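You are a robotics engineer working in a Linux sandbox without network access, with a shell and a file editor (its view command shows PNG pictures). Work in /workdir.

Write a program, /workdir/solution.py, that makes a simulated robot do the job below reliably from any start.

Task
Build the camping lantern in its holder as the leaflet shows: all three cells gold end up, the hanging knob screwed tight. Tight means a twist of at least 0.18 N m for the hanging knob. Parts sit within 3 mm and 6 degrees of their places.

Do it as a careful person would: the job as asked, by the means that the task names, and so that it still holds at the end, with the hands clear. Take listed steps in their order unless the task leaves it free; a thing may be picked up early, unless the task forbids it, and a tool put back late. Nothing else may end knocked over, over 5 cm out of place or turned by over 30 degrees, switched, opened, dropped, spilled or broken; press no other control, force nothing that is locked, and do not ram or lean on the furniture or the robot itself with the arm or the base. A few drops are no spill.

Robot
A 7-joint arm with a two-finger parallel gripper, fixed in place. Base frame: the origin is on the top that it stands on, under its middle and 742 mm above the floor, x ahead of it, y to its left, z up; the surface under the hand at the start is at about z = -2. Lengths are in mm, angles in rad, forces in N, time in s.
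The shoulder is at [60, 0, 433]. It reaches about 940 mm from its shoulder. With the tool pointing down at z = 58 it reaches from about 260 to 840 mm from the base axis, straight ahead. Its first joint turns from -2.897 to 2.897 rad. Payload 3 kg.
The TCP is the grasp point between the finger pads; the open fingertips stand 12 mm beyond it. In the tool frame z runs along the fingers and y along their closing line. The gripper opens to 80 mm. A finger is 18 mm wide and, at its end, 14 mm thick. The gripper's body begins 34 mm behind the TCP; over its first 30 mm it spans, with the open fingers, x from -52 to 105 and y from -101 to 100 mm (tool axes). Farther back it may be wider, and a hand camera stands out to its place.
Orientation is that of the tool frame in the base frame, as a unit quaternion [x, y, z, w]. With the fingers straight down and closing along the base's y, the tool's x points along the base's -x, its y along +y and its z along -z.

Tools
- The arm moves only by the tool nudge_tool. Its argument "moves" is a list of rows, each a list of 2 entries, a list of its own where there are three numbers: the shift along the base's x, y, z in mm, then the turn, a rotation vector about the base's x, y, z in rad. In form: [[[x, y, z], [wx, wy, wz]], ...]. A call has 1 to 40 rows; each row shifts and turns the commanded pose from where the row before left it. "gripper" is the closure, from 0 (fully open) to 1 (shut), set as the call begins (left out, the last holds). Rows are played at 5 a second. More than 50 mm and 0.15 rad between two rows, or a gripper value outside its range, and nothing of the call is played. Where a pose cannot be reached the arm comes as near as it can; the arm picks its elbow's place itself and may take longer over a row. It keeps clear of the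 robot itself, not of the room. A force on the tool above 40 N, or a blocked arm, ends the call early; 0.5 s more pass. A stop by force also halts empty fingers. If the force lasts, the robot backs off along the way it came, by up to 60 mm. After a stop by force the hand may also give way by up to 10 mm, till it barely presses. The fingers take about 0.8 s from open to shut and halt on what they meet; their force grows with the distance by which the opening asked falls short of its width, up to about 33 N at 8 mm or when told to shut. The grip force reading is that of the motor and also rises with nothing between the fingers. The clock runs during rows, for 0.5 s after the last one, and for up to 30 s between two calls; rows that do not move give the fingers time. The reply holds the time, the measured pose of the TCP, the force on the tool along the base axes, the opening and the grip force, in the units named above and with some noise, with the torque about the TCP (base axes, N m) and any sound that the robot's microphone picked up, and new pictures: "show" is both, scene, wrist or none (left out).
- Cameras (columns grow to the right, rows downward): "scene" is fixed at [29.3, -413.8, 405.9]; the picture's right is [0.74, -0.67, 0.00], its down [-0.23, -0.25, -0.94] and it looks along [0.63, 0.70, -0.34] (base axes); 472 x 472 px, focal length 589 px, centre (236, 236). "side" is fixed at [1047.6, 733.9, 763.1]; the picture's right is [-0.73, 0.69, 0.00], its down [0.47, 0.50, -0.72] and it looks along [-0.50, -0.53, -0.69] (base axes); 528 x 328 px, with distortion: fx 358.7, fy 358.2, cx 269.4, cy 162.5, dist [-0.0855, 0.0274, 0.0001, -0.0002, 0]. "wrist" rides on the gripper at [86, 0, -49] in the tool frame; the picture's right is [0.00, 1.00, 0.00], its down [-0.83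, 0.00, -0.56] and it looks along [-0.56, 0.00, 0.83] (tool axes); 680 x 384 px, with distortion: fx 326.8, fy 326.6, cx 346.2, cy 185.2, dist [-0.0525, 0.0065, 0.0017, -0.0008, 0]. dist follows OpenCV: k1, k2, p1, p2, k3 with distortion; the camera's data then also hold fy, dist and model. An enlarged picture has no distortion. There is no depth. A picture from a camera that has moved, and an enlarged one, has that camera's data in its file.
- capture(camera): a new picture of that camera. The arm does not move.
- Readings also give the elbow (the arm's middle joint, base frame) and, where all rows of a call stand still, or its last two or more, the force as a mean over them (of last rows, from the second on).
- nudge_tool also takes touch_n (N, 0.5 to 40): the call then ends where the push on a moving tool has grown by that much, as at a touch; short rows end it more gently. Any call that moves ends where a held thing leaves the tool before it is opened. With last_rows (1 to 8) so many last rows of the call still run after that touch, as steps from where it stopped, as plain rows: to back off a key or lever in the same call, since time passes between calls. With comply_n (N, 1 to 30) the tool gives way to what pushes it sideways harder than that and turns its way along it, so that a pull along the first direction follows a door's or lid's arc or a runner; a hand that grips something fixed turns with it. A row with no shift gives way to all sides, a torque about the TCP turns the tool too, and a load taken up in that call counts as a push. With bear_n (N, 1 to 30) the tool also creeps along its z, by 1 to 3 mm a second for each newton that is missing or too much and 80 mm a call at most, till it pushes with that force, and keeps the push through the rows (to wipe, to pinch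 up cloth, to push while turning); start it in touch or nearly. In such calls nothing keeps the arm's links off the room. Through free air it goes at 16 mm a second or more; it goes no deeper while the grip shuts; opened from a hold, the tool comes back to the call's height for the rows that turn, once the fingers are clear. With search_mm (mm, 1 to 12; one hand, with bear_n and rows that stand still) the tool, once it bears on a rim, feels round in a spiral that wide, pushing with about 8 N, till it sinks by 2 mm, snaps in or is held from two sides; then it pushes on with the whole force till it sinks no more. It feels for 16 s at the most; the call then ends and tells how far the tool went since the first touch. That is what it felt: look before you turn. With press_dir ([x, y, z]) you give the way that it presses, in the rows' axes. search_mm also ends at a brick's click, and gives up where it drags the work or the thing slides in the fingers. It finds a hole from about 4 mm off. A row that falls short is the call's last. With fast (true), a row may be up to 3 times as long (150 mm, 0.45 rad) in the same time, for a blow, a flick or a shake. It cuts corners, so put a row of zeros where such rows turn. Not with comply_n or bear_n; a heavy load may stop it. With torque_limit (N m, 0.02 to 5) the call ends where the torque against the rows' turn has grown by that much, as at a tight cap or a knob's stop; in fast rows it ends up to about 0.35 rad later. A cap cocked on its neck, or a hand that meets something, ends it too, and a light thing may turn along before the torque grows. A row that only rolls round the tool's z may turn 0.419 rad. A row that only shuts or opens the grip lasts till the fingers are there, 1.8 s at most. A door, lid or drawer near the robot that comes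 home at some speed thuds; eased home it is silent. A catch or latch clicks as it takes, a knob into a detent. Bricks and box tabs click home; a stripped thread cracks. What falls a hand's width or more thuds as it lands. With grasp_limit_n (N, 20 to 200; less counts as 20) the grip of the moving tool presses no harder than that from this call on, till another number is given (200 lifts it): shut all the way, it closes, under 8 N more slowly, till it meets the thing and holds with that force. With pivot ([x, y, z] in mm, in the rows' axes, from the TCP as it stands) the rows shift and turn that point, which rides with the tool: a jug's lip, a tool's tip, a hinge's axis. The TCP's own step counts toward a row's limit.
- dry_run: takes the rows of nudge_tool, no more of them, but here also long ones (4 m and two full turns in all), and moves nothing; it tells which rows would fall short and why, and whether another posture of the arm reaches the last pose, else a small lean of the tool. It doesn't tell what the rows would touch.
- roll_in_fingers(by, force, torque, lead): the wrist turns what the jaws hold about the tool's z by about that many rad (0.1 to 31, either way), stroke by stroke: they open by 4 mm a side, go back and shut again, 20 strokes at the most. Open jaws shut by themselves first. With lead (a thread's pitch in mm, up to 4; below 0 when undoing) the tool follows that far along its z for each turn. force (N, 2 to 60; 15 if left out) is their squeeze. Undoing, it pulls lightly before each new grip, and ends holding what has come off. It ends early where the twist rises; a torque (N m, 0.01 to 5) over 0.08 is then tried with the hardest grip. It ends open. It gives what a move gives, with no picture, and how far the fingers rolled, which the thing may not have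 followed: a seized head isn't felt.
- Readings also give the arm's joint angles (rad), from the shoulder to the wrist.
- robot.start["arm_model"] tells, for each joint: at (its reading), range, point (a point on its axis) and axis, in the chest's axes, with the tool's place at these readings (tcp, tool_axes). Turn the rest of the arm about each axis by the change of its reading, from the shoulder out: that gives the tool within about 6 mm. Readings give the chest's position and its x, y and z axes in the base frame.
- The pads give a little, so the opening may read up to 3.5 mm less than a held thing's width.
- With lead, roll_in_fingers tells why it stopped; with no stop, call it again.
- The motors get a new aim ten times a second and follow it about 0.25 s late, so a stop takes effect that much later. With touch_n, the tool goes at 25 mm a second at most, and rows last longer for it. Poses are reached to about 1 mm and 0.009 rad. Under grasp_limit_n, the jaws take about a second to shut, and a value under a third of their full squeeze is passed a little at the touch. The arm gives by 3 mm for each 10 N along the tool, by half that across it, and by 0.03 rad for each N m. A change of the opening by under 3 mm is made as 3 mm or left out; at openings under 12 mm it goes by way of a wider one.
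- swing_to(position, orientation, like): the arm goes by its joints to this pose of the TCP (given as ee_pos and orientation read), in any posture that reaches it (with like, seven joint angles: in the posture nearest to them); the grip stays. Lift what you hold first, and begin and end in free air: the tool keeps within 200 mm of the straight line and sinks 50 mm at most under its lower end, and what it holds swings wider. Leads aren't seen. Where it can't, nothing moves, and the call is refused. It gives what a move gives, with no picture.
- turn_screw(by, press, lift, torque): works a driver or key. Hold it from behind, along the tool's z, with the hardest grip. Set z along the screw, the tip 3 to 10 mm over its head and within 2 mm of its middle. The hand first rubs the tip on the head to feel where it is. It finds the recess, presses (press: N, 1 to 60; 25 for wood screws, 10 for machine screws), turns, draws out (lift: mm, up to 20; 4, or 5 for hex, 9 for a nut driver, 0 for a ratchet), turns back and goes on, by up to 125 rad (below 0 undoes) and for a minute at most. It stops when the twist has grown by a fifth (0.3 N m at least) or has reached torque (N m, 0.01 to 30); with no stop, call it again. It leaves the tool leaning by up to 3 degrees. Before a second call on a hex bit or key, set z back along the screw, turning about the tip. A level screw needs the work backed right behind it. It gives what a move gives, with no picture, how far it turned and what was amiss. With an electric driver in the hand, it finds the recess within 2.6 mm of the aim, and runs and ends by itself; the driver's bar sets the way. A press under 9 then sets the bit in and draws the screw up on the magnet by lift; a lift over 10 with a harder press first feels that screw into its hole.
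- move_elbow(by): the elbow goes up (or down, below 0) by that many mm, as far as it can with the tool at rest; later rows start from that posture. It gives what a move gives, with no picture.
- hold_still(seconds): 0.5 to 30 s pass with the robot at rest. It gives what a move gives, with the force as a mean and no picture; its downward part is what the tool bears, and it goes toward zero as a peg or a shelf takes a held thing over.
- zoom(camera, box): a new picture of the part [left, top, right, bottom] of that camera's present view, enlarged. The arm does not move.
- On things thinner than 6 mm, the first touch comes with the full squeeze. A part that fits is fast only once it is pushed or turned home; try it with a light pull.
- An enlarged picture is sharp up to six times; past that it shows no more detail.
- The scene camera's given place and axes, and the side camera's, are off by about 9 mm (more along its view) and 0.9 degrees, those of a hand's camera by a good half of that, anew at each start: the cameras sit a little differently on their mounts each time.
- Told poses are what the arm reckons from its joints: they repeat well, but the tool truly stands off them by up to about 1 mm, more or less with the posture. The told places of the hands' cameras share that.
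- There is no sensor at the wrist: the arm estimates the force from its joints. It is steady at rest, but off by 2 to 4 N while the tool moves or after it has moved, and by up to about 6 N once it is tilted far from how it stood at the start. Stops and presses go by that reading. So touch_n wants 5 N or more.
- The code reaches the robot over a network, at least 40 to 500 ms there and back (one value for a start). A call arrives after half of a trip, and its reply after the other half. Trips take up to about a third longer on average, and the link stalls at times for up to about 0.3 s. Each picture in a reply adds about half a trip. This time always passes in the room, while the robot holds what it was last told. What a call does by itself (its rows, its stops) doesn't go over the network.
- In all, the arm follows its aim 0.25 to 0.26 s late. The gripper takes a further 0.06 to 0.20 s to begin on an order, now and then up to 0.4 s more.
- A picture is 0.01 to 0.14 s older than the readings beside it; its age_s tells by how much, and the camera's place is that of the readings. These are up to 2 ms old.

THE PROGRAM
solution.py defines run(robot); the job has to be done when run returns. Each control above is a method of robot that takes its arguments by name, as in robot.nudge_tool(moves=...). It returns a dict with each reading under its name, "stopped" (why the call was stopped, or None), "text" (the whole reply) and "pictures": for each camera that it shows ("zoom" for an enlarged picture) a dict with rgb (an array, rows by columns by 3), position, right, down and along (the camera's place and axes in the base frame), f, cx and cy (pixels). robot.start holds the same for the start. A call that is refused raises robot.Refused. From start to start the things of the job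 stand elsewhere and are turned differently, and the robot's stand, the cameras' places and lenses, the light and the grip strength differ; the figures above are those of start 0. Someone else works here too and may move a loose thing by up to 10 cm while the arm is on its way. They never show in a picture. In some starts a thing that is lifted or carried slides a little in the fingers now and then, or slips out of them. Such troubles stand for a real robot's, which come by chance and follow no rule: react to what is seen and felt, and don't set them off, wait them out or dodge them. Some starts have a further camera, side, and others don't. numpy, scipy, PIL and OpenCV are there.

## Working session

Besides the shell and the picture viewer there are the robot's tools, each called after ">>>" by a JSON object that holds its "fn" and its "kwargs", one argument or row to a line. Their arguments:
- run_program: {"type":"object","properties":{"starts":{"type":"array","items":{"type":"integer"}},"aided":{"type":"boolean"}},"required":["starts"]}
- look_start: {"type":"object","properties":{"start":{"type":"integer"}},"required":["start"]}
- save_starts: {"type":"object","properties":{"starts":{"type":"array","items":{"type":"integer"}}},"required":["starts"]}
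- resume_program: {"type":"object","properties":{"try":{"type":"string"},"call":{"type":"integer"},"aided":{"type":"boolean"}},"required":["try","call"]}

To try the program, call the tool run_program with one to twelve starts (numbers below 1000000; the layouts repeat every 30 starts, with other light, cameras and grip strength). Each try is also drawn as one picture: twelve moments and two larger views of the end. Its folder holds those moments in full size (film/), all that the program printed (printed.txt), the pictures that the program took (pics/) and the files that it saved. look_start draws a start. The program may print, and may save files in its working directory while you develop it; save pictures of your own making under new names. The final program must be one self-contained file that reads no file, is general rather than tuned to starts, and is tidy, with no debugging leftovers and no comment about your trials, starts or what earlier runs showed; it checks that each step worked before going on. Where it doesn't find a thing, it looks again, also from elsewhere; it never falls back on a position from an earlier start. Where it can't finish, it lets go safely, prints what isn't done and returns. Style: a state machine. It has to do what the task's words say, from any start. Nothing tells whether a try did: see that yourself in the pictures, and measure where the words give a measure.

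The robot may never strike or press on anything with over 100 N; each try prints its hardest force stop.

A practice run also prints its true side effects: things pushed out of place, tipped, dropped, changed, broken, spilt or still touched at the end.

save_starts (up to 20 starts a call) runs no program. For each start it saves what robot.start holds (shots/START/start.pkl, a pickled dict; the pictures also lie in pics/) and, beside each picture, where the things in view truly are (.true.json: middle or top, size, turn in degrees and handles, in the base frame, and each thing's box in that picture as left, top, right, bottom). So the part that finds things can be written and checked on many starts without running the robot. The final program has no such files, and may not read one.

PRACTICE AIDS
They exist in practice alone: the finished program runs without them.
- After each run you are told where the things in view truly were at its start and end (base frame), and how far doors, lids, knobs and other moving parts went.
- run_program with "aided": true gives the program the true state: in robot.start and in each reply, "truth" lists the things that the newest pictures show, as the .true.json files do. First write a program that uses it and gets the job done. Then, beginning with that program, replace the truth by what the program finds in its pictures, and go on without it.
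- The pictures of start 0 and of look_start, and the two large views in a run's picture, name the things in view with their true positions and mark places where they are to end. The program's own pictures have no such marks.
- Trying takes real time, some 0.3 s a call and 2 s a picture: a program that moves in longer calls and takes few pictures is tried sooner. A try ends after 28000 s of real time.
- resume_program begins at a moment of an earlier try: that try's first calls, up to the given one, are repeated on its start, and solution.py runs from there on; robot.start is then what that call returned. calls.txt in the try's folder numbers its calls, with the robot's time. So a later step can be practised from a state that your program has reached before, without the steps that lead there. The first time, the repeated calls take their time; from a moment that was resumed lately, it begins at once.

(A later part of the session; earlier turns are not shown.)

```bash
cd /workdir; cat src/i_job.py
```

```text
# ---------------------------------------------------------------- the job

TIGHT = 0.36            # N m on the knob; the task asks for 0.18 at least
THREAD_LEAD = 1.0
SQUEEZE = 4.0           # how far under a part's width the fingers aim; shut all the way, they would fling it
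SEATED = 2.5            # how far over its seat a part may show and count as home
MOST_TROUBLES, MOST_STEPS = 10, 90      # for each part


class Job:
    """The state machine. Each state is a method that does one step and returns the next state."""

    def __init__(self, robot):
        self.robot, self.arm = robot, Arm(robot)
        self.bench = Bench(self.arm)
        self.scout = Scout(self.arm, self.bench)
        self.part = None        # the part in work
        self.held = None        # its pose in the tool frame, while the hand has it
        self.width = 0.0        # and its width between the pads
        self.reach = None       # the plan for its grip or its fitting
        self.seat = None        # where the part that is due is to go
        self.tight = False      # whether the knob has taken the full twist
        self.troubles = self.steps = 0

    def run(self):
        state = self.find_holder
        while state and self.troubles <= MOST_TROUBLES and self.steps <= MOST_STEPS:
            note('STATE', state.__name__)
            state = self.attempt(state)
        self.finish()

    def attempt(self, state):
        self.steps += 1
        try:
            return state()
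        except (Trouble, self.robot.Refused) as trouble:
            print(f"{state.__name__}: {trouble}")
            note('TROUBLE', trouble)
            self.troubles += 1
            return self.recover

    @property
    def due(self):
        """The kind of part that is to go on next."""
        return ORDER[len(self.bench.fitted)]

    def approach(self):
        self.bench.go(self.reach, Part(self.part.kind, self.held).hulls(0) if self.held else [])

    def descend(self, goal):
        """Goes on from the approach where nothing should be met; if something is, that posture is avoided."""
        if not self.arm.feel(goal, 8, 4.5):
            self.arm.failed.append(self.reach.posture)
            raise Trouble(f"the way down is not free ({self.arm.stopped})")

    def has_part(self):
        return self.held is not None and abs(self.arm.gap - self.width) < SQUEEZE - 1.5

    def check_hold(self):
        """Measures how the part sits in the fingers; False if the camera cannot tell."""
        if not self.has_part():
            raise Trouble(f"the {self.part.kind.name} has left the fingers")
        seen = self.scout.held_pose(self.part.kind, self.held)
        self.held = seen or self.held
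        return seen is not None

    def height_over(self, place):
        return (self.arm.pose @ self.held).p[2] - place[2]

    def over(self, place, height):
        """The tool's pose that has the held part upright at that height over the place."""
        return holding(self.held, place + height * UP, azimuth_and_lean(self.reach.pose.R)[0])

    # ---- states

    def find_holder(self):
        pictures = self.robot.start["pictures"]
        places = [spot_base(View(pictures[camera])) for camera in ("scene", "side", "wrist") if camera in pictures]
        for place in [place for place in places if place is not None] + list(550 * heading(np.arange(2, -2, -0.7))):
            found = self.scout.fit_base(place)
            if found:
                self.scout.calibrate(*found)
                return self.find_leaflet
        raise Trouble("the lantern base is nowhere to be seen")

    def find_leaflet(self):
        views = list(self.scout.survey_views(self.scout.around(NEAR_AIMS[2::-1])))
        self.bench.leaflet = spot_leaflet(views, self.bench.base.p)
        note('LEAFLET', self.bench.leaflet and self.bench.leaflet.p)
        return self.survey

    def survey(self):
        """Looks for the missing parts: where the hand is, round the holder, and then farther off."""
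        bench, scout = self.bench, self.scout
        here = [np.array([*self.arm.pose.p[:2], bench.table])] if self.part else []
        rounds = [(here + scout.around(NEAR_AIMS + FAR_AIMS), [spot_standing, spot_lying, spot_upturned])]
        if not self.part:
            rounds.insert(0, (scout.around(NEAR_AIMS), [spot_standing]))
        self.arm.set_gap(FULL_GAP)
        for places, spot in rounds:
            for view in scout.survey_views(places):
                scout.scan(view, spot)
                if not any(map(bench.missing, ORDER)):
                    return self.choose
        if any(part.kind is self.due for part in bench.loose):
            return self.choose
        self.troubles += MOST_TROUBLES // 2
        raise Trouble(f"no {self.due.name} is to be seen")

    def choose(self):
        """Chooses the part to take: the one that is due, unless another stands in the way of that."""
        bench, kind = self.bench, self.due
        grips = {part: bench.plan_grip(part) for part in bench.loose if part.kind is kind}
        if not grips:
            return self.survey
        self.seat = bench.next_seat(kind)
        fit = bench.plan_fit(kind, kind.held(kind.lean), self.seat)
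        note('CHOOSE', kind.name, [(round(g.cost, 1), len(g.blockers)) for g in grips.values()], fit.cost, len(fit.blockers))
        if fit.cost == np.inf:
            print(f"the hand cannot get at the place of the {kind.name}")
            return None
        part = min(grips, key=lambda part: grips[part].effort - CLEARING_COST * (part in fit.blockers))
        self.part = next((other for other in grips[part].blockers + fit.blockers if other is not part), part)
        return self.inspect

    def inspect(self):
        """Looks whether the part and its neighbours are still where they were, and plans the grip."""
        before = list(self.bench.loose)
        self.arm.set_gap(FULL_GAP)
        if self.scout.look_at(self.part.middle, 380):
            self.scout.scan(self.arm.picture(), [spot_standing])
        if len(self.bench.loose) < len(before):
            return self.survey
        if self.bench.loose != before:
            return self.choose
        self.reach = self.bench.plan_grip(self.part)
        if self.reach.blockers:
            self.part = self.reach.blockers[0]
            self.reach = self.bench.plan_grip(self.part)
        if not self.reach.free:
            raise Trouble(f"the hand cannot get at the {self.part.kind.name}")
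        return self.grip

    def grip(self):
        """Comes down astride the part, with a last look just over it, shuts the fingers and lifts."""
        arm, part, kind, goal = self.arm, self.part, self.part.kind, self.reach.pose
        way, held = way_out(goal), goal.inverse() @ part.pose
        depth = np.vstack(part.hulls(0))[:, 2].max() - goal(np.vstack(finger_pieces(0, 100)))[:, 2].min()
        note('GRIP', kind.name, part.pose.p, np.array(azimuth_and_lean(goal.R)), self.reach.cost, self.reach.posture)
        self.width = self.reach.width
        arm.set_gap(opening(self.width))
        self.approach()
        self.descend(goal.shifted((depth + 22) * way))
        self.bench.loose.remove(part)
        if not self.scout.confirm(part):
            raise Trouble(f"the {kind.name} is no longer where it was")
        goal = part.pose @ held.inverse()
        self.descend(goal.shifted((depth + 8) * way))
        self.descend(goal)
        arm.set_gap(self.width - SQUEEZE)
        self.held = arm.pose.inverse() @ part.pose
        self.check_hold()
        arm.withdraw()
        return self.carry if kind is self.due else self.set_down

    def set_down(self):
        """Puts the held part down at a free place, upright if it can be, and easy to take again."""
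        arm, kind = self.arm, self.part.kind
        self.check_hold()
        self.reach, planned = self.bench.plan_rest(kind, self.held), self.held
        if not self.reach.free:
            raise Trouble(f"there is no free place for the {kind.name}")
        note('SETDOWN', kind.name, self.reach.pose.p, self.reach.cost)
        self.approach()
        self.check_hold()
        if slid(planned, self.held) > 4:
            return self.set_down
        self.descend(self.reach.pose.shifted(12 * UP))
        if arm.feel(self.reach.pose.shifted(-8 * UP), 6, 2):
            raise Trouble(f"the {kind.name} did not come to rest on the table")
        self.part.settle(self.reach.pose @ planned)
        self.bench.loose.append(self.part)
        self.held = None
        arm.set_gap(opening(self.width))
        arm.withdraw()
        return self.choose

    def carry(self):
        """Takes the part over its seat, and sees how it sits in the fingers there."""
        kind, planned = self.part.kind, self.held
        self.reach = self.bench.plan_fit(kind, self.held, self.seat)
        note('FIT', kind.name, self.reach.cost, len(self.reach.blockers), self.reach.posture)
        if not self.reach.free or not kind.leans[0] < azimuth_and_lean(self.reach.pose.R)[1] < kind.leans[1]:
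            return self.set_down
        self.approach()
        if not self.check_hold():
            raise Trouble(f"the {kind.name} does not show in the fingers as it should")
        return self.carry if slid(planned, self.held) > 3 else self.insert

    def insert(self):
        """Lowers the part by touch; where it catches on the way, the hand feels round for the opening."""
        arm, kind, seat, planned = self.arm, self.part.kind, self.seat, self.held
        mouth = kind.entry - kind.seat
        if kind is not CELL:
            arm.move(self.over(seat, ROD_HEIGHT + 16 - kind.seat), 5)
        if kind.entry < ROD_HEIGHT:
            self.descend(self.over(seat, mouth + 14))
            self.check_hold()
        for _ in range(3):
            if slid(planned, self.held) > 4:
                return self.carry
            arm.feel(self.over(seat, max(min(mouth + 5, self.height_over(seat)), 0)), 7, 3)
            arm.feel(self.over(seat, -5), 6, 2.5)
            note('  DOWN', kind.name, (arm.pose @ self.held).p - seat)
            if self.has_part() and self.height_over(seat) > kind.short:
                arm.follow([arm.aim] * 3, bear_n=8, search_mm=3, press_dir=[0, 0, -1])
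                note('  SEARCH', kind.name, (arm.pose @ self.held).p - seat)
            if not self.has_part() or self.height_over(seat) < kind.short:
                return self.release
            arm.move(arm.aim.shifted(6 * UP), 3)
            self.check_hold()
        raise Trouble(f"the {kind.name} did not go home")

    def release(self):
        self.held = None
        self.arm.set_gap(max(self.width + 8, self.arm.gap))
        self.arm.move(self.arm.aim.shifted(55 * UP), 15)
        return self.verify

    def verify(self):
        """Looks whether the part sits where it should."""
        kind = self.part.kind
        height = self.scout.height_over(kind, self.seat)
        note('VERIFY', kind.name, height)
        if height is None or height < -SEATED:
            raise Trouble(f"the {kind.name} is not in its place")
        self.part.pose = Pose(self.seat + height * UP)
        if kind is KNOB and not (self.tight and height < SEATED):
            return self.screw
        if height > SEATED:
            self.bench.loose.append(self.part)
            raise Trouble(f"the {kind.name} sits {height:.0f} mm too high")
        self.bench.fitted.append(Part(kind, Pose(self.seat)))
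        self.arm.withdraw()
        self.troubles = self.steps = 0
        return self.stand_clear if kind is KNOB else self.choose

    def screw(self):
        """Turns the knob, from straight above, till it is tight; one that has jammed is backed off first."""
        arm, held = self.arm, KNOB.held(0)
        self.reach = self.bench.plan_fit(KNOB, held, self.part.pose.p)
        if not self.reach.free:
            raise Trouble("the hand cannot get over the knob")
        arm.set_gap(opening(KNOB.width))
        self.approach()
        self.descend(self.reach.pose)
        if self.tight:
            arm.roll(by=-7, force=30, lead=-THREAD_LEAD)
        self.tight = False
        for _ in range(6):
            arm.roll(by=25, force=20, lead=THREAD_LEAD, torque=TIGHT)
            if "torque asked for" in (arm.stopped or ""):
                self.tight = True
                break
        self.troubles += 2
        return self.release

    def stand_clear(self):
        self.scout.look_at(self.bench.base.p, 490)

    def recover(self):
        """Gets the hand clear after trouble."""
        if self.has_part():
            self.arm.withdraw()
            return self.set_down
        if self.held is not None:
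            self.held = None
            self.arm.set_gap(self.width + 8)
        self.arm.withdraw()
        return self.survey if self.bench.base else self.find_holder

    def finish(self):
        """Leaves the hand empty and clear, and tells what is not done."""
        state = self.attempt(self.recover)
        for _ in range(6):
            if state in (self.recover, self.set_down):
                state = self.attempt(state)
        left = [kind.name for kind in ORDER[len(self.bench.fitted):]]
        print("Not done: " + ", ".join(left) if left else "The lantern is built.")


def run(robot):
    Job(robot).run()
```

```bash
cd /workdir; cat src/d_vision.py src/e_detect.py; cat dev.py dev_drop.py
```

```text
# ---------------------------------------------------------------- vision

class View:
    """A picture with its camera; `mount` is how the camera truly sits against its told place."""

    def __init__(self, picture, mount=None):
        self.rgb = np.asarray(picture["rgb"], np.float32)
        self.f = picture["f"]
        self.centre = np.array([picture["cx"], picture["cy"]]) - 0.5
        u, _, vt = np.linalg.svd(np.column_stack([picture["right"], picture["down"], picture["along"]]))
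        self.told = Pose(picture["position"], u @ vt)
        self.pose = self.told if mount is None else self.told @ mount
        self.clear = np.zeros(self.rgb.shape[:2], np.uint8)
        self.clear[3:-3, 3:-3] = 1

    def pixels(self, local):
        """Where points that are given in the camera's frame show."""
        return self.f * local[..., :2] / np.maximum(local[..., 2:], 1.0) + self.centre

    def project(self, points):
        return self.pixels(self.pose.inverse()(points))

    def behind(self, hulls):
        """The view with all that lies behind these convex bodies marked as unseen."""
        view = copy(self)
        view.clear = self.clear.copy()
        for hull in hulls:
            local = self.pose.inverse()(hull)
            if local[:, 2].max() > 1:
                outline = cv2.convexHull(np.clip(self.pixels(local), -2e4, 2e4).astype(np.int32))
                cv2.fillConvexPoly(view.clear, outline, 0)
        return view

    def shows(self, pixels):
        column, row = np.moveaxis(np.round(pixels).astype(int), -1, 0)
        rows, columns = self.clear.shape
        return self.clear[np.clip(row, 0, rows - 1), np.clip(column, 0, columns - 1)] > 0

    def colours(self, pixels, blur=0.8):
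        """The colours at a table of pixel positions."""
        image = cv2.GaussianBlur(self.rgb, (0, 0), blur)
        where = np.clip(pixels, -1, 1e4).astype(np.float32)
        return cv2.remap(image, where, None, cv2.INTER_LINEAR, borderMode=cv2.BORDER_REPLICATE)


class Trace:
    """A shape's outline in a view, with the strength of the picture's edges across it."""

    def __init__(self, view, shape, local, reach):
        """`local` is the shape's pose in the camera's frame; `reach` (mm) is how far to look."""
        points, along, out, keys, number = shape.outline(local.inverse().p)
        pixels = view.pixels(local(points))
        seen = view.shows(pixels)
        self.view, self.expected = view, len(points)
        self.points, self.pixels, self.number = points[seen], pixels[seen], number[seen]
        self.scale = view.f / max(np.linalg.norm(local(points.mean(axis=0))), 1.0)
        tangent = unit(view.pixels(local(self.points + 0.1 * along[seen])) - self.pixels)
        outward = view.pixels(local(self.points + 0.1 * out[seen])) - self.pixels
        self.normal = tangent[:, ::-1] * [1, -1]
        self.normal *= np.where((self.normal * outward).sum(axis=1) < 0, -1, 1)[:, None]
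        self.step = max(0.5, reach * self.scale / 60, self.scale / 12)
        half = int(max(reach * self.scale, 3) / self.step)
        self.offsets = np.arange(-half, half + 1) * self.step
        self.strength = np.zeros((len(self.points), len(self.offsets)))
        if len(self.points):
            across = np.arange(-half - 3, half + 4)[:, None] * self.step
            line = self.pixels[:, None] + self.normal[:, None] * across
            lines = np.vstack([line + tangent[:, None] * k * self.step for k in (-3, 0, 3)])
            colour = view.colours(lines, max(0.9, self.step)).reshape(3, len(line), -1, 3).mean(axis=0)
            level = (colour * keys[seen][:, None]).sum(axis=2)
            self.strength = np.maximum(level[:, :-6] - level[:, 6:], 0) * view.shows(line[:, 3:-3])

    def shift(self, local):
        """How far (pixels) each point moves outward when the shape takes that pose."""
        return ((self.view.pixels(local(self.points)) - self.pixels) * self.normal).sum(axis=1)

    def slopes(self, place, x, spread):
        """How far each point moves outward when one of x grows by its spread."""
        shifts = [self.shift(place(x + step, self.view)) for step in np.diag(spread / 1000)]
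        return 1000 * (shifts - self.shift(place(x, self.view))).T

    def peaks(self):
        """The offset (pixels) and the strength of the best edge near each point."""
        s = self.strength
        top = (s[:, 1:-1] >= s[:, :-2]) & (s[:, 1:-1] > s[:, 2:])
        near = np.exp(-(self.offsets[1:-1] / self.offsets[-1]) ** 2)
        i, k = np.arange(len(s)), (top * s[:, 1:-1] * near).argmax(axis=1) + 1
        before, at, after = s[i, k - 1], s[i, k], s[i, k + 1]
        between = np.clip(0.5 * (after - before) / np.maximum(2 * at - before - after, 1e-6), -1, 1)
        return self.offsets[k] + between * self.step, at * top[i, k - 1]


@dataclass
class Fit:
    x: np.ndarray
    match: float        # the share of the visible outline that lies on an edge
    weakest: float      # the same for the worst of the shape's edges
    seen: float         # the share of the outline that is in the picture


def align(view, shape, place, x, spread, reach):
    """Searches x +- spread for where the outline lies best; place(x, view) gives its local pose."""
    trace = Trace(view, shape, place(x, view), reach)
    if len(trace.points) < 10:
        return x
    slopes = trace.slopes(place, x, spread) / trace.step
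    evidence = trace.strength ** 2 / (trace.strength ** 2 + 0.25)
    rows, middle = np.arange(len(slopes)), len(trace.offsets) // 2
    random = np.random.default_rng(0)
    tries = random.uniform(-1, 1, (3000, len(x)))
    for size in (0.08, 0.04, 0.02, 0.01, 0.005):
        table = ndimage.gaussian_filter1d(evidence, max(0.5, 0.5 * size * middle), axis=1)
        table[:, [0, -1]] = 0
        column = np.clip(np.rint(tries @ slopes.T).astype(int) + middle, 0, 2 * middle)
        score = table[rows, column].mean(axis=1) - 0.02 * (tries ** 2).mean(axis=1)
        best = tries[np.argsort(-score)[:30]]
        first, second, third = best[random.integers(0, 30, (3, 900))]
        tries = np.vstack([best, first + 0.5 * (second - third) + random.normal(0, size, first.shape)])
    return x + best[0] * spread


def refine(views, shape, place, x, spread):
    """Moves the outline onto the nearest edges in all the views, by robust least squares."""
    for reach in (1.5, 1.0, 0.7):
        traces = [Trace(view, shape, place(x, view), reach) for view in views]
        noise = np.concatenate([np.full(len(t.points), max(0.6, 0.2 * reach * t.scale)) for t in traces])
        slopes = np.vstack([t.slopes(place, x, spread) for t in traces]) / noise[:, None]
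        offset, strength = np.hstack([t.peaks() for t in traces])
        change = np.zeros(len(x))
        for _ in range(6):
            miss = offset / noise - slopes @ change
            weighted = slopes.T * np.clip(2 * strength - 0.3, 0, 1) / (1 + miss ** 2)
            change = np.linalg.solve(weighted @ slopes + 4 * np.eye(len(x)),
                                     weighted @ (offset / noise) - 4 * x / spread)
        x = x + change * spread
    good = (np.abs(offset / noise - slopes @ change) < 3) & (strength > 0.3)
    number = np.concatenate([t.number for t in traces])
    shares = [good[number == k].mean() for k in np.unique(number) if (number == k).sum() >= 15]
    return Fit(x, good.sum() / max(len(good), 10), min(shares, default=0.0),
               len(good) / max(sum(t.expected for t in traces), 1))


def fit_pose(view, shape, pose, spread, frame=None):
    """The pose near the given one at which the shape shows, and how well it does.

    It may be off by `spread`: three shifts and three turns in that frame (else level, at its middle).
    """
    middle = pose(shape.height / 2 * UP)
    frame = frame or Pose(middle)
    spread = np.array(spread, float)
    rims = frame.inverse()(pose([edge.z * UP for edge in shape.edges if isinstance(edge, Rim)]))
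    swing = np.linalg.norm(np.cross(spread[3:], rims), axis=1).max()
    reach = np.linalg.norm([*(1.2 * spread[:3]), 1.5 * swing, 1.5])
    free, spread = np.eye(6)[spread > 0], spread[spread > 0]

    def moved(x):
        return frame @ small_pose(x @ free) @ frame.inverse() @ pose

    def place(x, seen_by):
        return seen_by.pose.inverse() @ moved(x)

    x = np.zeros(len(spread))
    for share in (1, 0.3):
        x = align(view, shape, place, x, share * spread, share * reach)
    fit = refine([view], shape, place, x, spread)
    return moved(fit.x), fit


def best_fit(view, shape, poses, spread, frame=None):
    """The best of the fits from those poses, with the shape turned in any way about its axis."""
    spins = np.arange(0, 2 * np.pi / shape.folds, 0.21) if shape.folds else [0]
    spread = [*spread[:5], max(spread[5], 0.13 * (shape.folds > 0))]
    return max((fit_pose(view, shape, pose.spun(spin), spread, frame) for pose in poses for spin in spins),
               key=lambda fitted: fitted[1].match)


def table_grid(centre, half, pitch, z):
    steps = np.arange(-half, half + pitch, pitch)
    x, y = np.meshgrid(centre[0] + steps, centre[1] + steps)
    return np.dstack([x, y, np.full_like(x, z)])


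def spot_base(view):
    """Roughly where a green drum stands on a wooden board, or None."""
    pitch = 5.0
    grid = table_grid([0, 0], 900, pitch, 0.0)
    distance = np.linalg.norm(table_grid([0, 0], 75, pitch, 0.0), axis=2)
    score = level_distance(grid, [0, 0, 0]) < 900
    for height, hues, area in ((BASE_HEIGHT - 8, (115, 175), distance < BASE_RADIUS),
                               (14, (20, 55), (distance > 52) & (distance < 72))):
        pixels = view.project(grid + height * UP)
        hue, saturation, _ = cv2.split(cv2.cvtColor(view.colours(pixels), cv2.COLOR_RGB2HSV))
        mask = (hue > hues[0]) & (hue < hues[1]) & (saturation > 0.25) & view.shows(pixels)
        score = score * cv2.filter2D(mask.astype(np.float32), -1, area / area.sum())
    best = np.unravel_index(score.argmax(), score.shape)
    return grid[best] if score[best] > 0.25 else None


def calibrate(views, bases):
    """The camera's mount and the base's pose that explain the base's pose in each of the views."""
    spread = np.array([5, 5, 5, 0.01, 0.01, 0.01, 10, 10, 10, 0.1])

    def base(x):
        return Pose(bases[-1].p + x[6:9], turn(x[9] * UP) @ bases[-1].R)

    def place(x, view):
        return (view.told @ small_pose(x)).inverse() @ base(x)

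    traces = [Trace(view, BASE, view.pose.inverse() @ seen, 1.0) for view, seen in zip(views, bases)]
    x = np.zeros(len(spread))
    for _ in range(3):
        slopes = np.vstack([t.slopes(place, x, spread) for t in traces])
        miss = np.concatenate([t.shift(place(x, t.view)) for t in traces])
        x = x - spread * np.linalg.solve(slopes.T @ slopes + 30 * np.eye(len(x)),
                                         slopes.T @ miss + 30 * x / spread)
    fit = refine(views, BASE, place, x, spread)
    return small_pose(fit.x), base(fit.x), fit


def square_with_holder(view, base):
    """Of the base's three poses that look alike, the one that is square with the wooden board."""
    ways = heading(np.linspace(0, 2 * np.pi, 100))
    border = (HOLDER[0][0] - 4) * ways / np.abs(ways).max(axis=1, keepdims=True) + HOLDER[0][2] * UP
    return max((base.spun(angle) for angle in AZIMUTHS[::8]),
               key=lambda pose: (view.colours(view.project(pose(border))[None]) @ GOLD).sum())


MAP_PITCH = 2.0


def colour_falls(view, key, table, height):
    """The view as a map of the plane at that height: its places, and where the colour key falls."""
    eye = view.pose.p
    middle = eye + view.pose.axis * min((eye[2] - table) / max(-view.pose.axis[2], 0.1), 700)
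    grid = table_grid(middle, min(1.1 * (eye[2] - table), 560), MAP_PITCH, table)
    pixels = view.project(grid + height * UP)
    level = cv2.GaussianBlur(view.colours(pixels) @ key, (0, 0), 0.8)
    fall = -4 * np.dstack(np.gradient(level)[::-1]) * view.shows(pixels)[..., None]
    return grid, (fall / (0.4 + np.linalg.norm(fall, axis=2, keepdims=True))).astype(np.float32)


def agreement(fall, kernel):
    return sum(cv2.filter2D(fall[..., axis], -1, kernel[..., axis]) for axis in (0, 1))


def summits(score, kind):
    """The rows and columns of the score's peaks, the highest first."""
    peaks = (score == ndimage.maximum_filter(score, int(2 * kind.radius / MAP_PITCH))) & (score > 0.15)
    return tuple(np.argwhere(peaks)[np.argsort(-score[peaks])].T)


def spot_standing(view, kind, table, tilt=0.0):
    """The poses on end at which the rims of that kind of part fit the view best, best first."""
    pose = kind.lying(np.zeros(3), 0, tilt)
    rims = [edge for edge in kind.edges if isinstance(edge, Rim) and edge.radius > 10.5]
    around = table_grid([0, 0], MAP_PITCH * (kind.radius // MAP_PITCH + 3), MAP_PITCH, 0)
    score = 0.0
    for rim in rims:
        grid, fall = colour_falls(view, rim.key, table, pose(rim.z * UP)[2])
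        counts = rim.shows(((view.pose.p - grid)[..., :2] * unit(fall)).sum(axis=2) - rim.radius, pose.axis[2])
        ring = np.exp(-((np.linalg.norm(around, axis=2, keepdims=True) - rim.radius) / MAP_PITCH) ** 2)
        score += agreement(fall * counts[..., None], ring * unit(around) / ring.sum())
    score /= sum(0.5 if rim.end else 1.0 for rim in rims)
    return [pose.shifted(place) for place in grid[summits(score, kind)]]


def spot_upturned(view, kind, table):
    return spot_standing(view, kind, table, np.pi) if kind is CELL else []


def spot_lying(view, kind, table):
    """The fallen poses at which the outline of that kind of part fits the view best, best first."""
    poses = [kind.lying(np.zeros(3), azimuth, tilt) for tilt in kind.falls for azimuth in np.arange(36) * np.pi / 18]
    if not poses:
        return []
    half = int((kind.radius + kind.height / 2) / MAP_PITCH) + 3
    maps = {tuple(edge.key): colour_falls(view, edge.key, table, kind.radius) for edge in kind.edges}
    scores = []
    for pose in poses:
        points, along, out, keys, _ = kind.outline(pose.inverse()(500 * UP))
        across = np.cross(along @ pose.R.T, UP)
        across *= np.sign((across * (out @ pose.R.T)).sum(axis=1, keepdims=True))
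        columns, rows, _ = np.rint(pose(points) / MAP_PITCH + half).astype(int).T
        score = 0.0
        for key, (grid, fall) in maps.items():
            kernel = np.zeros((2 * half + 1, 2 * half + 1, 3))
            np.add.at(kernel, (rows, columns), across * (keys == key).all(axis=1, keepdims=True))
            score += agreement(fall, cv2.GaussianBlur(kernel, (0, 0), 0.7))
        scores.append(score / np.linalg.norm(across, axis=1).sum())
    peaks = summits(np.max(scores, axis=0), kind)
    return [poses[k].shifted(place) for k, place in zip(np.argmax(scores, axis=0)[peaks], grid[peaks])]


def face_level(view, kind, pose):
    radius, height, key, least = kind.face
    pixels = view.project(pose(radius * heading(AZIMUTHS) + height * UP))
    return np.median(view.colours(pixels[None]) @ key) - least


LEAFLET_CORNERS = np.array([[-210, 45, 265], [-210, -96, 3], [210, -96, 3], [210, 45, 265.0]])


def spot_leaflet(views, base):
    """The pose of the leaflet, from its foot and side edges, or None. It faces the holder."""
    steps = np.linspace(0.03, 0.97, 24)[:, None]
    corners = zip(LEAFLET_CORNERS, LEAFLET_CORNERS[1:])
    edge = np.vstack([a + steps * (b - a) for a, b in corners])
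    inward = np.repeat([[1, 0, 0], unit(LEAFLET_CORNERS[0] - LEAFLET_CORNERS[1]), [-1, 0, 0]], 24, axis=0)
    levels = [cv2.GaussianBlur(view.rgb @ IVORY, (0, 0), 1.0) for view in views]

    def support(tries, width):
        R = turn(tries[:, 2:] * UP).transpose(0, 2, 1)
        total = np.zeros((len(tries), len(edge)))
        for view, level in zip(views, levels):
            pixels = [view.project((edge + side * width * inward + tries[:, None] * [1, 1, 0]) @ R + base)
                      for side in (1, -1)]
            inner, outer = (cv2.remap(level, np.clip(p, -1, 1e4).astype(np.float32), None, cv2.INTER_LINEAR)
                            for p in pixels)
            total += (np.clip(inner - outer, 0, 1) - 0.45) * view.shows(pixels[0]) * view.shows(pixels[1])
        return np.clip(total, -0.45, 0.55).mean(axis=1)

    pitch = np.array([30, 20, 0.1])
    ranges = np.arange(-8, 9), np.arange(9, 27), np.arange(63)
    tries = np.stack(np.meshgrid(*ranges), axis=-1).reshape(-1, 3) * pitch
    nearby = np.stack(np.meshgrid(*[np.arange(-2, 3)] * 3), axis=-1).reshape(-1, 3)
    for width in (22, 10, 5, 4):
        score = support(tries, width)
        best = tries[np.argsort(-score)[:12]]
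        pitch = pitch / 2.5
        tries = (best[:, None] + nearby * pitch).reshape(-1, 3)
    if score.max() < 0.15:
        return None
    return Pose(base, turn(best[0, 2] * UP)) @ Pose(best[0] * [1, 1, 0])




# ================= dev
import pickle,time,builtins,traceback
np.set_printoptions(suppress=True,precision=2,linewidth=200,legacy='1.25')
LOG=None; SHOWN=[]; STATE={'n':0,'truth':{}}
def note(*a): builtins.print(*[round(x,2) if isinstance(x,float) else x for x in a],file=LOG,flush=True)
def pack(v): return dict(rgb=v.rgb.astype(np.uint8),f=v.f,cx=v.centre[0]+.5,cy=v.centre[1]+.5,position=v.pose.p,right=v.pose.R[:,0],down=v.pose.R[:,1],along=v.pose.R[:,2],clear=v.clear)
def show(v,shape,pose,fit,prior):
    im=v.rgb[:,:,::-1].astype(np.uint8).copy()
    P=shape.outline((pose.inverse()@v.pose).p)[0]; uv=v.project(pose(P))
    for u in uv[v.shows(uv)]: cv2.circle(im,tuple(np.round(u*16).astype(int).tolist()),14,(0,0,255),-1,cv2.LINE_AA,4)
    cv2.imwrite('m%03d.jpg'%STATE['n'],im)
    T=STATE['job'].arm.pose
    SHOWN.append(dict(n=STATE['n'],view=pack(v),name=shape.name,pose=(pose.p,pose.R),prior=(prior.p,prior.R),tool=(T.p,T.R),truth=STATE.get('last')))
    F=turn(UP*azimuth_and_lean(T.R)[0])
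    note('  see',STATE['n'],shape.name,pose.p,'d(fwd,left,up)',(pose.p-prior.p)@F,'tilt',np.degrees(pose.axis@F)[:2],'m%.2f w%.2f s%.2f'%(fit.match,fit.weakest,fit.seen))
class Spy:
    def __init__(s,r): s._r=r; s.start=r.start; s.Refused=r.Refused
    def __getattr__(s,name):
        def call(**k):
            STATE['n']+=1
            try: r=getattr(s._r,name)(**k)
            except s.Refused as e: note('   #%d'%STATE['n'],name,'REFUSED',e,STATE['job'].arm.joints,np.array(k.get('like',[]))); raise
            if r.get('truth'):
                T=r['truth']; T=T['things'] if isinstance(T,dict) else T; STATE['last']=T
            if 'ee_pos' in r:
                o={a:b for a,b in k.items() if a not in('moves','position','orientation','like')}
                std=('time','ee_pos','orientation','ft_force','torque','finger_gap','grasp_force','joint angles','elbow','chest','truth','pictures','joints allow','mean force')
                extra=[l for l in r['text'].split('\n') if l and not l.startswith(std)]
                note('   #%d'%STATE['n'],name[:5],len(k.get('moves',[])),o or '','t%.0f'%r['time'],np.array(r['ee_pos']),'F',np.array(r['ft_force']),'g',r['finger_gap'],'dq%.2f'%np.abs(np.array(r['joint angles'])-k['like']).max() if 'like' in k else '',' | '.join(extra).replace('the force on the tool changed by as much as was asked','touch').split('; the commanded')[0][:500])
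            return r
        return call
def run(robot):
    global LOG
    LOG=open('log.txt','w'); job=STATE['job']=Job(Spy(robot))
    try: job.run()
    except Exception: note(traceback.format_exc()); builtins.print(traceback.format_exc()[-600:])
    pickle.dump(dict(shown=SHOWN,base=job.bench.base and (job.bench.base.p,job.bench.base.R),mount=(job.arm.mount.p,job.arm.mount.R)),open('data.pkl','wb'))


# ---- dev: let go of each part once, in the air
_carry=Job.carry; _init=Job.__init__; DROPPED=set()
def tell(job):
    for t in STATE.get('last') or []: note('   TRUE',{k:v for k,v in t.items() if k in('name','centre','size','yaw')})
def init(job,robot):
    _init(job,robot); seed=int(abs(robot.start['ee_pos'][0])*10+abs(robot.start['ee_pos'][1])*10); job.rng=np.random.default_rng(seed+SALT); job.mode=MODES[seed%len(MODES)]
    builtins.print('mode',job.mode)
    if job.mode!='cells': ORDER[:]=ORDER[3:]+ORDER[:3]
def carry(job):
    k=len(job.bench.fitted) if job.mode!='only' else job.part.kind
    if k in DROPPED: return _carry(job)
    DROPPED.add(k); arm=job.arm; a=arm.aim; r=job.rng
    b=a.shifted(25*UP)@Pose(np.zeros(3),turn([0,r.uniform(.1,.75),0]))
    arm.follow(line(a,b,20)); b=arm.aim
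    d=heading(r.uniform(0,6.3))*r.uniform(0,10)
    arm.follow([b.shifted(d*k) for k in(1,2,3)],gripper=max(0,1-(job.width+20)/80)); arm.follow(line(arm.aim,a,20)); arm.set_gap(job.width-SQUEEZE)
    note('DROPPED',job.part.kind.name)
    if job.mode=='only':
        job.held=None; arm.set_gap(80); p=np.array([*a.p[:2],job.bench.table])
        if job.scout.look_at(p,490): arm.picture(); arm.picture(p+130*heading(AZIMUTHS)); tell(job)
        ORDER.append(ORDER.pop(0))
        return None if ORDER[0] is CELL else job.choose
    raise Trouble('dev drop')
Job.carry=carry; Job.__init__=init
```

```bash
cd /workdir; ls runs/022_start8 | head -20; grep -v '^   #' runs/022_start8/log.txt | tail -70 | cut -c1-220; cat runs/022_start8/printed.txt
```

```text
calls.txt
data.pkl
film
film.png
log.txt
m003.jpg
m035.jpg
m036.jpg
m037.jpg
m038.jpg
m039.jpg
m040.jpg
m041.jpg
m042.jpg
m049.jpg
m053.jpg
m070.jpg
m074.jpg
m092.jpg
m096.jpg
STATE recover
STATE survey
  route [7324836, 7324878, 7324920, 7324962, 7325004] -100.72
  route [113] 56.19
  route [110] 95.07
  route [110] 88.27
  route [110] 94.71
  route [110] 88.13
  route [117] 46.17
  route [120] 44.41
  route [110] 84.55
  route [110] 102.06
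  see 305 globe [430.79  92.37  -6.04] d(fwd,left,up) [-3.76 -0.13 -0.09] tilt [0. 0.] m0.24 w0.03 s0.61
  route [110] 64.63
  route [113] 53.35
  route [194, 236, 278, 320, 362] 30.15
  route [432588659096, 432588659138, 432588659180, 432588659222, 432588659264] -172.5
TROUBLE a swing ended early (the arm was blocked (hand on something outside); the commanded pose is now the measured one)
STATE recover
STATE survey
  route [1904927, 1904969, 1905011, 1905053, 1905095] -98.52
  route [118] 40.9
  route [110] 94.69
  route [110] 88.45
  route [110] 94.97
  route [110] 88.15
  route [117] 46.17
  route [120] 44.59
  route [110] 84.15
  route [110] 102.05
  route [110] 64.63
  route [113] 53.35
  route [194, 236, 278, 320, 362] 30.13
  route [408473434916, 408473434958, 392065261222, 336542204789, 274243293620] -172.17
TROUBLE a swing ended early (the force on the tool passed its limit at 80 N (the readings are from after the stop); the commanded pose is now the measured one)
STATE recover
STATE survey
  route [128103953, 128103995, 128104037, 128104079, 277062920] -123.09
  route [114] 42.13
  route [110] 94.97
  route [110] 88.53
  route [110] 94.86
  route [110] 88.15
  route [117] 46.17
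  route [120] 44.01
  route [110] 83.97
  route [110] 102.05
  see 384 globe [431.05  91.79  -6.07] d(fwd,left,up) [-2.94  0.26 -0.12] tilt [0. 0.] m0.20 w0.00 s0.70
  route [110] 64.63
  route [113] 53.35
  route [192, 234, 276, 318, 360] 30.45
  route [440746183804, 440746183846, 440746183888, 440746183930, 440746183972] -172.06
TROUBLE a swing ended early (the force on the tool passed its limit at 252 N (the readings are from after the stop); the commanded pose is now the measured one)
STATE recover
STATE survey
  route [1824680, 1824722, 1824764, 1824806, 1824848] -98.55
  route [117] 40.94
  route [110] 93.75
  route [110] 88.48
  route [110] 94.82
  route [110] 88.13
  route [117] 46.17
  route [119] 45.29
  route [110] 85.1
  route [110] 102.03
  route [110] 64.63
  route [113] 53.35
  route [193, 235, 277, 319, 361] 30.25
  route [328937325912, 328937325954, 328937325996, 318991530240, 279302981762] -174.1
TROUBLE a swing ended early (the force on the tool passed its limit at 112 N (the readings are from after the stop); the commanded pose is now the measured one)
mode only
grip: the way down is not free (stopped in row 7: the force on the tool changed by as much as was asked; the commanded pose now lies on the row's line, as far along as the tool got)
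survey: a swing ended early (the arm was blocked; the commanded pose is now the measured one)
survey: a swing ended early (the arm was blocked; the commanded pose is now the measured one)
survey: a swing ended early (the arm was blocked; the commanded pose is now the measured one)
survey: a swing ended early (the arm was blocked; the commanded pose is now the measured one)
survey: a swing ended early (the arm was blocked (hand on something outside); the commanded pose is now the measured one)
survey: a swing ended early (the arm was blocked; the commanded pose is now the measured one)
survey: a swing ended early (the arm was blocked (hand on something outside); the commanded pose is now the measured one)
survey: a swing ended early (the force on the tool passed its limit at 80 N (the readings are from after the stop); the commanded pose is now the measured one)
survey: a swing ended early (the force on the tool passed its limit at 252 N (the readings are from after the stop); the commanded pose is now the measured one)
survey: a swing ended early (the force on the tool passed its limit at 112 N (the readings are from after the stop); the commanded pose is now the measured one)
Not done: hanging knob, cell, cell, cell, lamp deck, diffuser tube, globe, hood
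```

```bash
cd /workdir; grep -n 'TROUBLE' runs/022_start8/log.txt | head -3; awk 'NR>=150 && NR<=262' runs/022_start8/log.txt | grep -v TRUE | cut -c1-200
```

```text
251:TROUBLE the way down is not free (stopped in row 7: the force on the tool changed by as much as was asked; the commanded pose now lies on the row's line, as far along as the tool got)
302:TROUBLE a swing ended early (the arm was blocked; the commanded pose is now the measured one)
308:TROUBLE a swing ended early (the arm was blocked; the commanded pose is now the measured one)
  see 92 globe [352.66 318.16  -5.39] d(fwd,left,up) [-0.5  -0.17  0.56] tilt [0. 0.] m0.87 w0.51 s1.00
   #93 nudge 4 {'touch_n': 8} t135 [352.7 318.3  83.2] F [-0.7  0.5  0.1] g 79.6  
   #94 nudge 5 {'touch_n': 8} t137 [352.7 317.7  61.1] F [-0.1  0.2  0.5] g 79.6  
   #95 nudge 2 {'gripper': 0.32499999999999996} t138 [352.7 317.7  61.2] F [-0.1  0.1  0.9] g 56.6  
  hold steady 0.84
  hold slid 0.84
  see 96 globe [352.71 317.62  -5.45] d(fwd,left,up) [ 0.3  -0.17  0.31] tilt [0.01 0.13] m0.84 w0.69 s0.54
   #97 nudge 7  t140 [353.  317.9 171.2] F [-0.8  0.  -2. ] g 56.6  
STATE carry
   #98 nudge 4  t142 [353.1 318.4 196.2] F [ 0.8 -2.1 -1. ] g 56.6  
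   #99 nudge 3 {'gripper': 0.025000000000000022} t143 [365.4 320.2 196. ] F [ 0.4 -1.7 -0.3] g 77.5  heard: thud
   #100 nudge 4  t145 [352.6 317.6 171.5] F [ 0.2 -0.3  0.7] g 77.5  
   #101 nudge 2 {'gripper': 0.32499999999999996} t146 [353.  317.8 171.3] F [ 0.2 -0.4  0.9] g 53.6  
DROPPED globe
   #102 nudge 2 {'gripper': 0.0} t147 [353.  317.8 171.3] F [ 0.2 -0.4  0.9] g 79.6  
  route [112] 56.71
   #103 swing 0  t150 [353.3 363.6 256.6] F [ 0.2  0.3 -2.4] g 79.6 dq0.04 
   #104 swing 0  t152 [354.7 360.9 395.6] F [-0.3  0.5 -2.4] g 79.6 dq0.11 
STATE choose
CHOOSE hood [(0.3, 0)] 0.64 0
STATE inspect
   #107 nudge 2 {'gripper': 0.0} t155 [354.5 361.  395. ] F [ 0.2  0.3 -2.5] g 79.6  
  route [110] 83.18
   #108 swing 0  t158 [208.3 415.6 295.4] F [ 0.2  0.1 -0.9] g 79.6 dq0.01 
  see 110 hood [210.6  371.14  -6.09] d(fwd,left,up) [-1.94 -3.73 -0.14] tilt [0. 0.] m0.06 w0.02 s1.00
GONE hood [206.86 373.07  -5.95]
  see 111 hood [191.44 378.85  -5.24] d(fwd,left,up) [-0.45 -0.29  0.71] tilt [0. 0.] m1.00 w1.00 s1.00
FOUND hood [191.44 378.85  -5.95] 0.0
STATE choose
CHOOSE hood [(0.3, 0)] 0.63 0
STATE inspect
   #112 nudge 2 {'gripper': 0.0} t163 [207.4 415.8 295.3] F [-0.6  0.9 -0.9] g 79.6  
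  route [110] 98.7
   #113 swing 0  t165 [192.2 421.9 294.8] F [ 1.3  0.5 -1.8] g 79.6 dq0.03 
STATE grip
GRIP hood [191.44 379.22  -5.95] [0.79 0.  ] 0.32 [ 1.25  0.34 -0.01  2.67  0.02  0.12  0.44]
   #115 nudge 2 {'gripper': 0.29500000000000004} t168 [192.4 421.9 295. ] F [ 1.4  0.5 -1.8] g 56.6  
  route [110] 64.0
   #116 swing 0  t170 [187.5 417.2 183. ] F [ 0.1  0.4 -0.9] g 56.6 dq0.00 
   #117 swing 0  t171 [191.5 379.1 125.2] F [-0.2  0.9 -0.9] g 56.6 dq0.03 
   #118 nudge 18 {'touch_n': 8} t175 [191.8 379.5  47.6] F [0.5 0.1 1.6] g 56.6  
  see 119 hood [191.26 378.35  -5.33] d(fwd,left,up) [-0.74 -0.49  0.62] tilt [0. 0.] m0.95 w0.83 s1.00
   #120 nudge 4 {'touch_n': 8} t177 [191.6 378.4  33.3] F [0.3 0.5 0.2] g 56.6  
   #121 nudge 5 {'touch_n': 8} t179 [191.7 378.4  14.5] F [ 0.3  0.3 -0.2] g 56.6  
   #122 nudge 2 {'gripper': 0.62} t181 [191.8 378.5  14.5] F [ 0.2  0.3 -0.2] g 35.2  
  hold steady 0.98
  see 123 hood [190.88 378.44  -5.55] d(fwd,left,up) [-0.26  0.    0.35] tilt [-0.15 -0.04] m0.98 w0.95 s0.77
   #124 nudge 6  t183 [191.6 378.9 124.8] F [ 0.9 -0.2 -1.4] g 35.2  
STATE carry
   #125 nudge 2  t184 [191.6 379.1 150. ] F [-0.5 -0.5 -2.3] g 35.2  
   #126 nudge 3 {'gripper': 0.32000000000000006} t185 [184.8 400.5 149.3] F [ 0.8 -1.  -0.8] g 54.3  heard: thud
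   #127 nudge 2  t186 [191.8 379.2 124.7] F [0.4 0.6 0.9] g 54.3  
   #128 nudge 2 {'gripper': 0.62} t188 [192.  378.9 124.4] F [0.8 0.6 1. ] g 30.4  
DROPPED hood
   #129 nudge 2 {'gripper': 0.0} t189 [192.  378.9 124.4] F [0.8 0.6 1. ] g 80.0  
  route [110] 62.96
   #130 swing 0  t192 [227.3 417.8 225.2] F [ 1.7 -0.4 -2.2] g 80.0 dq0.04 
   #131 swing 0  t193 [222.2 408.8 394.9] F [ 1.4 -1.4 -1.8] g 80.0 dq0.06 
STATE choose
CHOOSE hanging knob [(0.1, 0)] 0.77 0
STATE inspect
   #134 nudge 2 {'gripper': 0.0} t197 [222.3 408.8 394.9] F [ 1.5 -1.4 -1.6] g 80.0  
  route [110] 94.64
   #135 swing 0  t199 [203.6 568.4 302.5] F [ 1.1 -0.7 -1.8] g 80.0 dq0.03 
  see 137 hood [183.72 374.93  -6.3 ] d(fwd,left,up) [-0.01  0.08 -0.35] tilt [0. 0.] m1.00 w1.00 s1.00
FOUND hood [183.72 374.93  -5.95] 0.0
STATE choose
CHOOSE hanging knob [(0.1, 0)] 0.78 0
STATE inspect
   #138 nudge 2 {'gripper': 0.0} t204 [203.5 568.1 302.9] F [ 0.9 -0.8 -1.7] g 80.0  
  route [110] 121.58
   #139 swing 0  t206 [173.4 581.1 302.4] F [ 0.   0.6 -2.5] g 80.0 dq0.04 
STATE grip
GRIP hanging knob [172.79 537.77  -5.95] [0.26 0.  ] 0.16 [ 1.38  0.58 -0.01  2.18  0.01  0.38  1.09]
   #141 nudge 2 {'gripper': 0.34375} t209 [173.2 580.9 302.2] F [ 0.1  0.8 -2.3] g 52.0  
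  route [110] 59.0
   #142 swing 0  t211 [170.2 580.1 188.4] F [ 0.3  0.5 -0.2] g 52.0 dq0.01 
   #143 swing 0  t213 [173.1 537.5 120.1] F [ 0.6  0.1 -0.9] g 52.0 dq0.01 
   #144 nudge 13 {'touch_n': 8} t216 [173.  537.6  61.8] F [ 0.2 -0.1  0. ] g 52.0  
  see 145 hanging knob [172.76 537.34  -6.03] d(fwd,left,up) [-0.14 -0.41 -0.08] tilt [0. 0.] m0.95 w0.91 s1.00
   #146 nudge 4 {'touch_n': 8} t218 [173.2 537.7  47.8] F [-0.4 -0.2  0.1] g 52.0  
   #147 nudge 9 {'touch_n': 8} t220 [173.2 537.3  28.1] F [ 1.1 -0.4  1.9] g 52.0  stopped in row 7: touch
TROUBLE the way down is not free (stopped in row 7: the force on the tool changed by as much as was asked; the commanded pose now lies on the row's line, as far along as the tool got)
STATE recover
   #148 nudge 5  t222 [172.9 537.6 119.9] F [ 0.2  0.7 -0.6] g 52.0  
STATE survey
   #149 nudge 2 {'gripper': 0.0} t223 [173. 538. 120.] F [ 0.   0.5 -0.7] g 80.0  
  route [110] 59.11
   #150 swing 0  t225 [195.2 586.5 228.5] F [ 0.4  0.  -1.1] g 80.0 dq0.03 
   #151 swing 0  t227 [195.5 574.6 395.4] F [ 0.9  0.7 -1.9] g 80.0 dq0.00 
  see 153 hanging knob [172.73 537.36  -5.49] d(fwd,left,up) [-0.3  -0.19  0.46] tilt [0. 0.] m1.00 w1.00 s1.00
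FOUND hanging knob [172.73 537.36  -5.95] 0.0
  see 154 diffuser tube [170.85 586.76  10.75] d(fwd,left,up) [-0.76 -0.09  1.7 ] tilt [-38.61  42.33] m0.77 w0.26 s1.00
FOUND diffuser tube [170.85 586.76   9.05] 1.57
```

View /workdir/runs/022_start8/film.png

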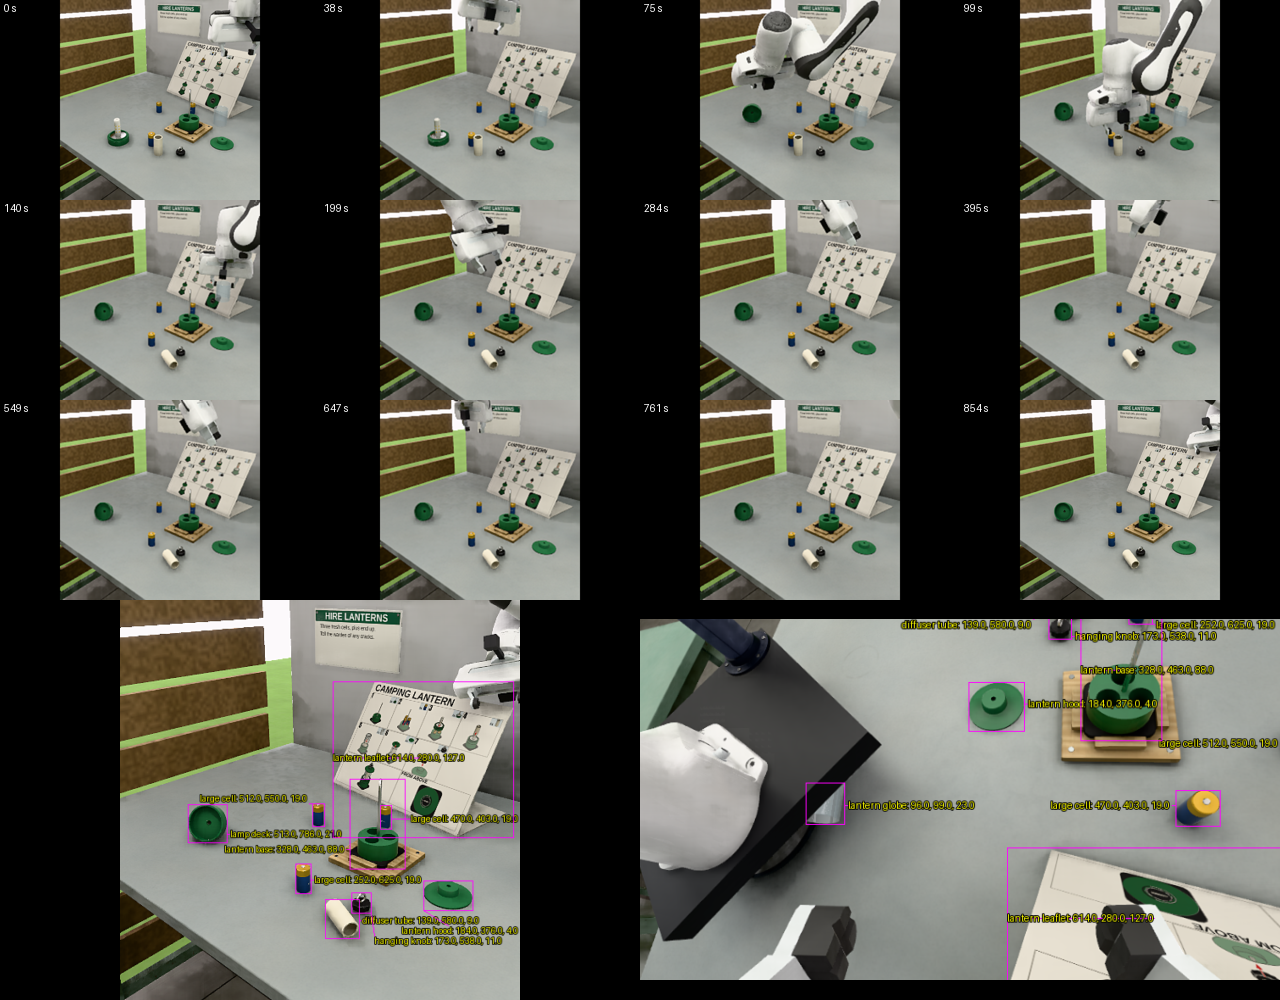

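```bash
cd /workdir; for s in 5 29 25 13 19 27 24; do echo "=== $s"; sort runs/022_start$s/printed.txt | uniq -c | cut -c1-200; done
```

```text
=== 5
      1 Not done: cell, lamp deck, diffuser tube, globe, hood, hanging knob
      3 carry: dev drop
      1 grip: the cell is no longer where it was
      1 mode cells
     12 set_down: there is no free place for the cell
      1 survey: a swing ended early (the arm was blocked (hand on something outside); the commanded pose is now the measured one)
=== 29
      1 Not done: hanging knob
      8 carry: dev drop
      1 mode cells
     13 set_down: there is no free place for the hanging knob
=== 25
      1 Not done: cell, lamp deck, diffuser tube, globe, hood, hanging knob
      2 carry: dev drop
      1 grip: the way up ended early (stopped in row 4: the held thing left the tool; the commanded pose is now the measured one)
      3 grip: the way up ended early (stopped in row 7: the held thing left the tool; the commanded pose is now the measured one)
      1 mode cells
      2 survey: no cell is to be seen
=== 13
      1 Not done: hanging knob
      8 carry: dev drop
      1 grip: the cell is no longer where it was
     10 inspect: the hand cannot get at the hanging knob
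      1 mode cells
=== 19
      1 Not done: cell, lamp deck, diffuser tube, globe, hood, hanging knob
      2 carry: dev drop
      1 mode cells
      2 survey: no cell is to be seen
=== 27
      1 Not done: cell, cell, cell, lamp deck, diffuser tube, globe, hood, hanging knob
      1 grip: the way down is not free (stopped in row 9: the force on the tool passed its limit at 40 N (the readings are from after the stop); the commanded pose is now the measured one)
      1 mode only
=== 24
      1 Not done: cell, cell, cell, lamp deck, diffuser tube, globe, hood, hanging knob
      1 grip: the hood is no longer where it was
      1 mode only
```

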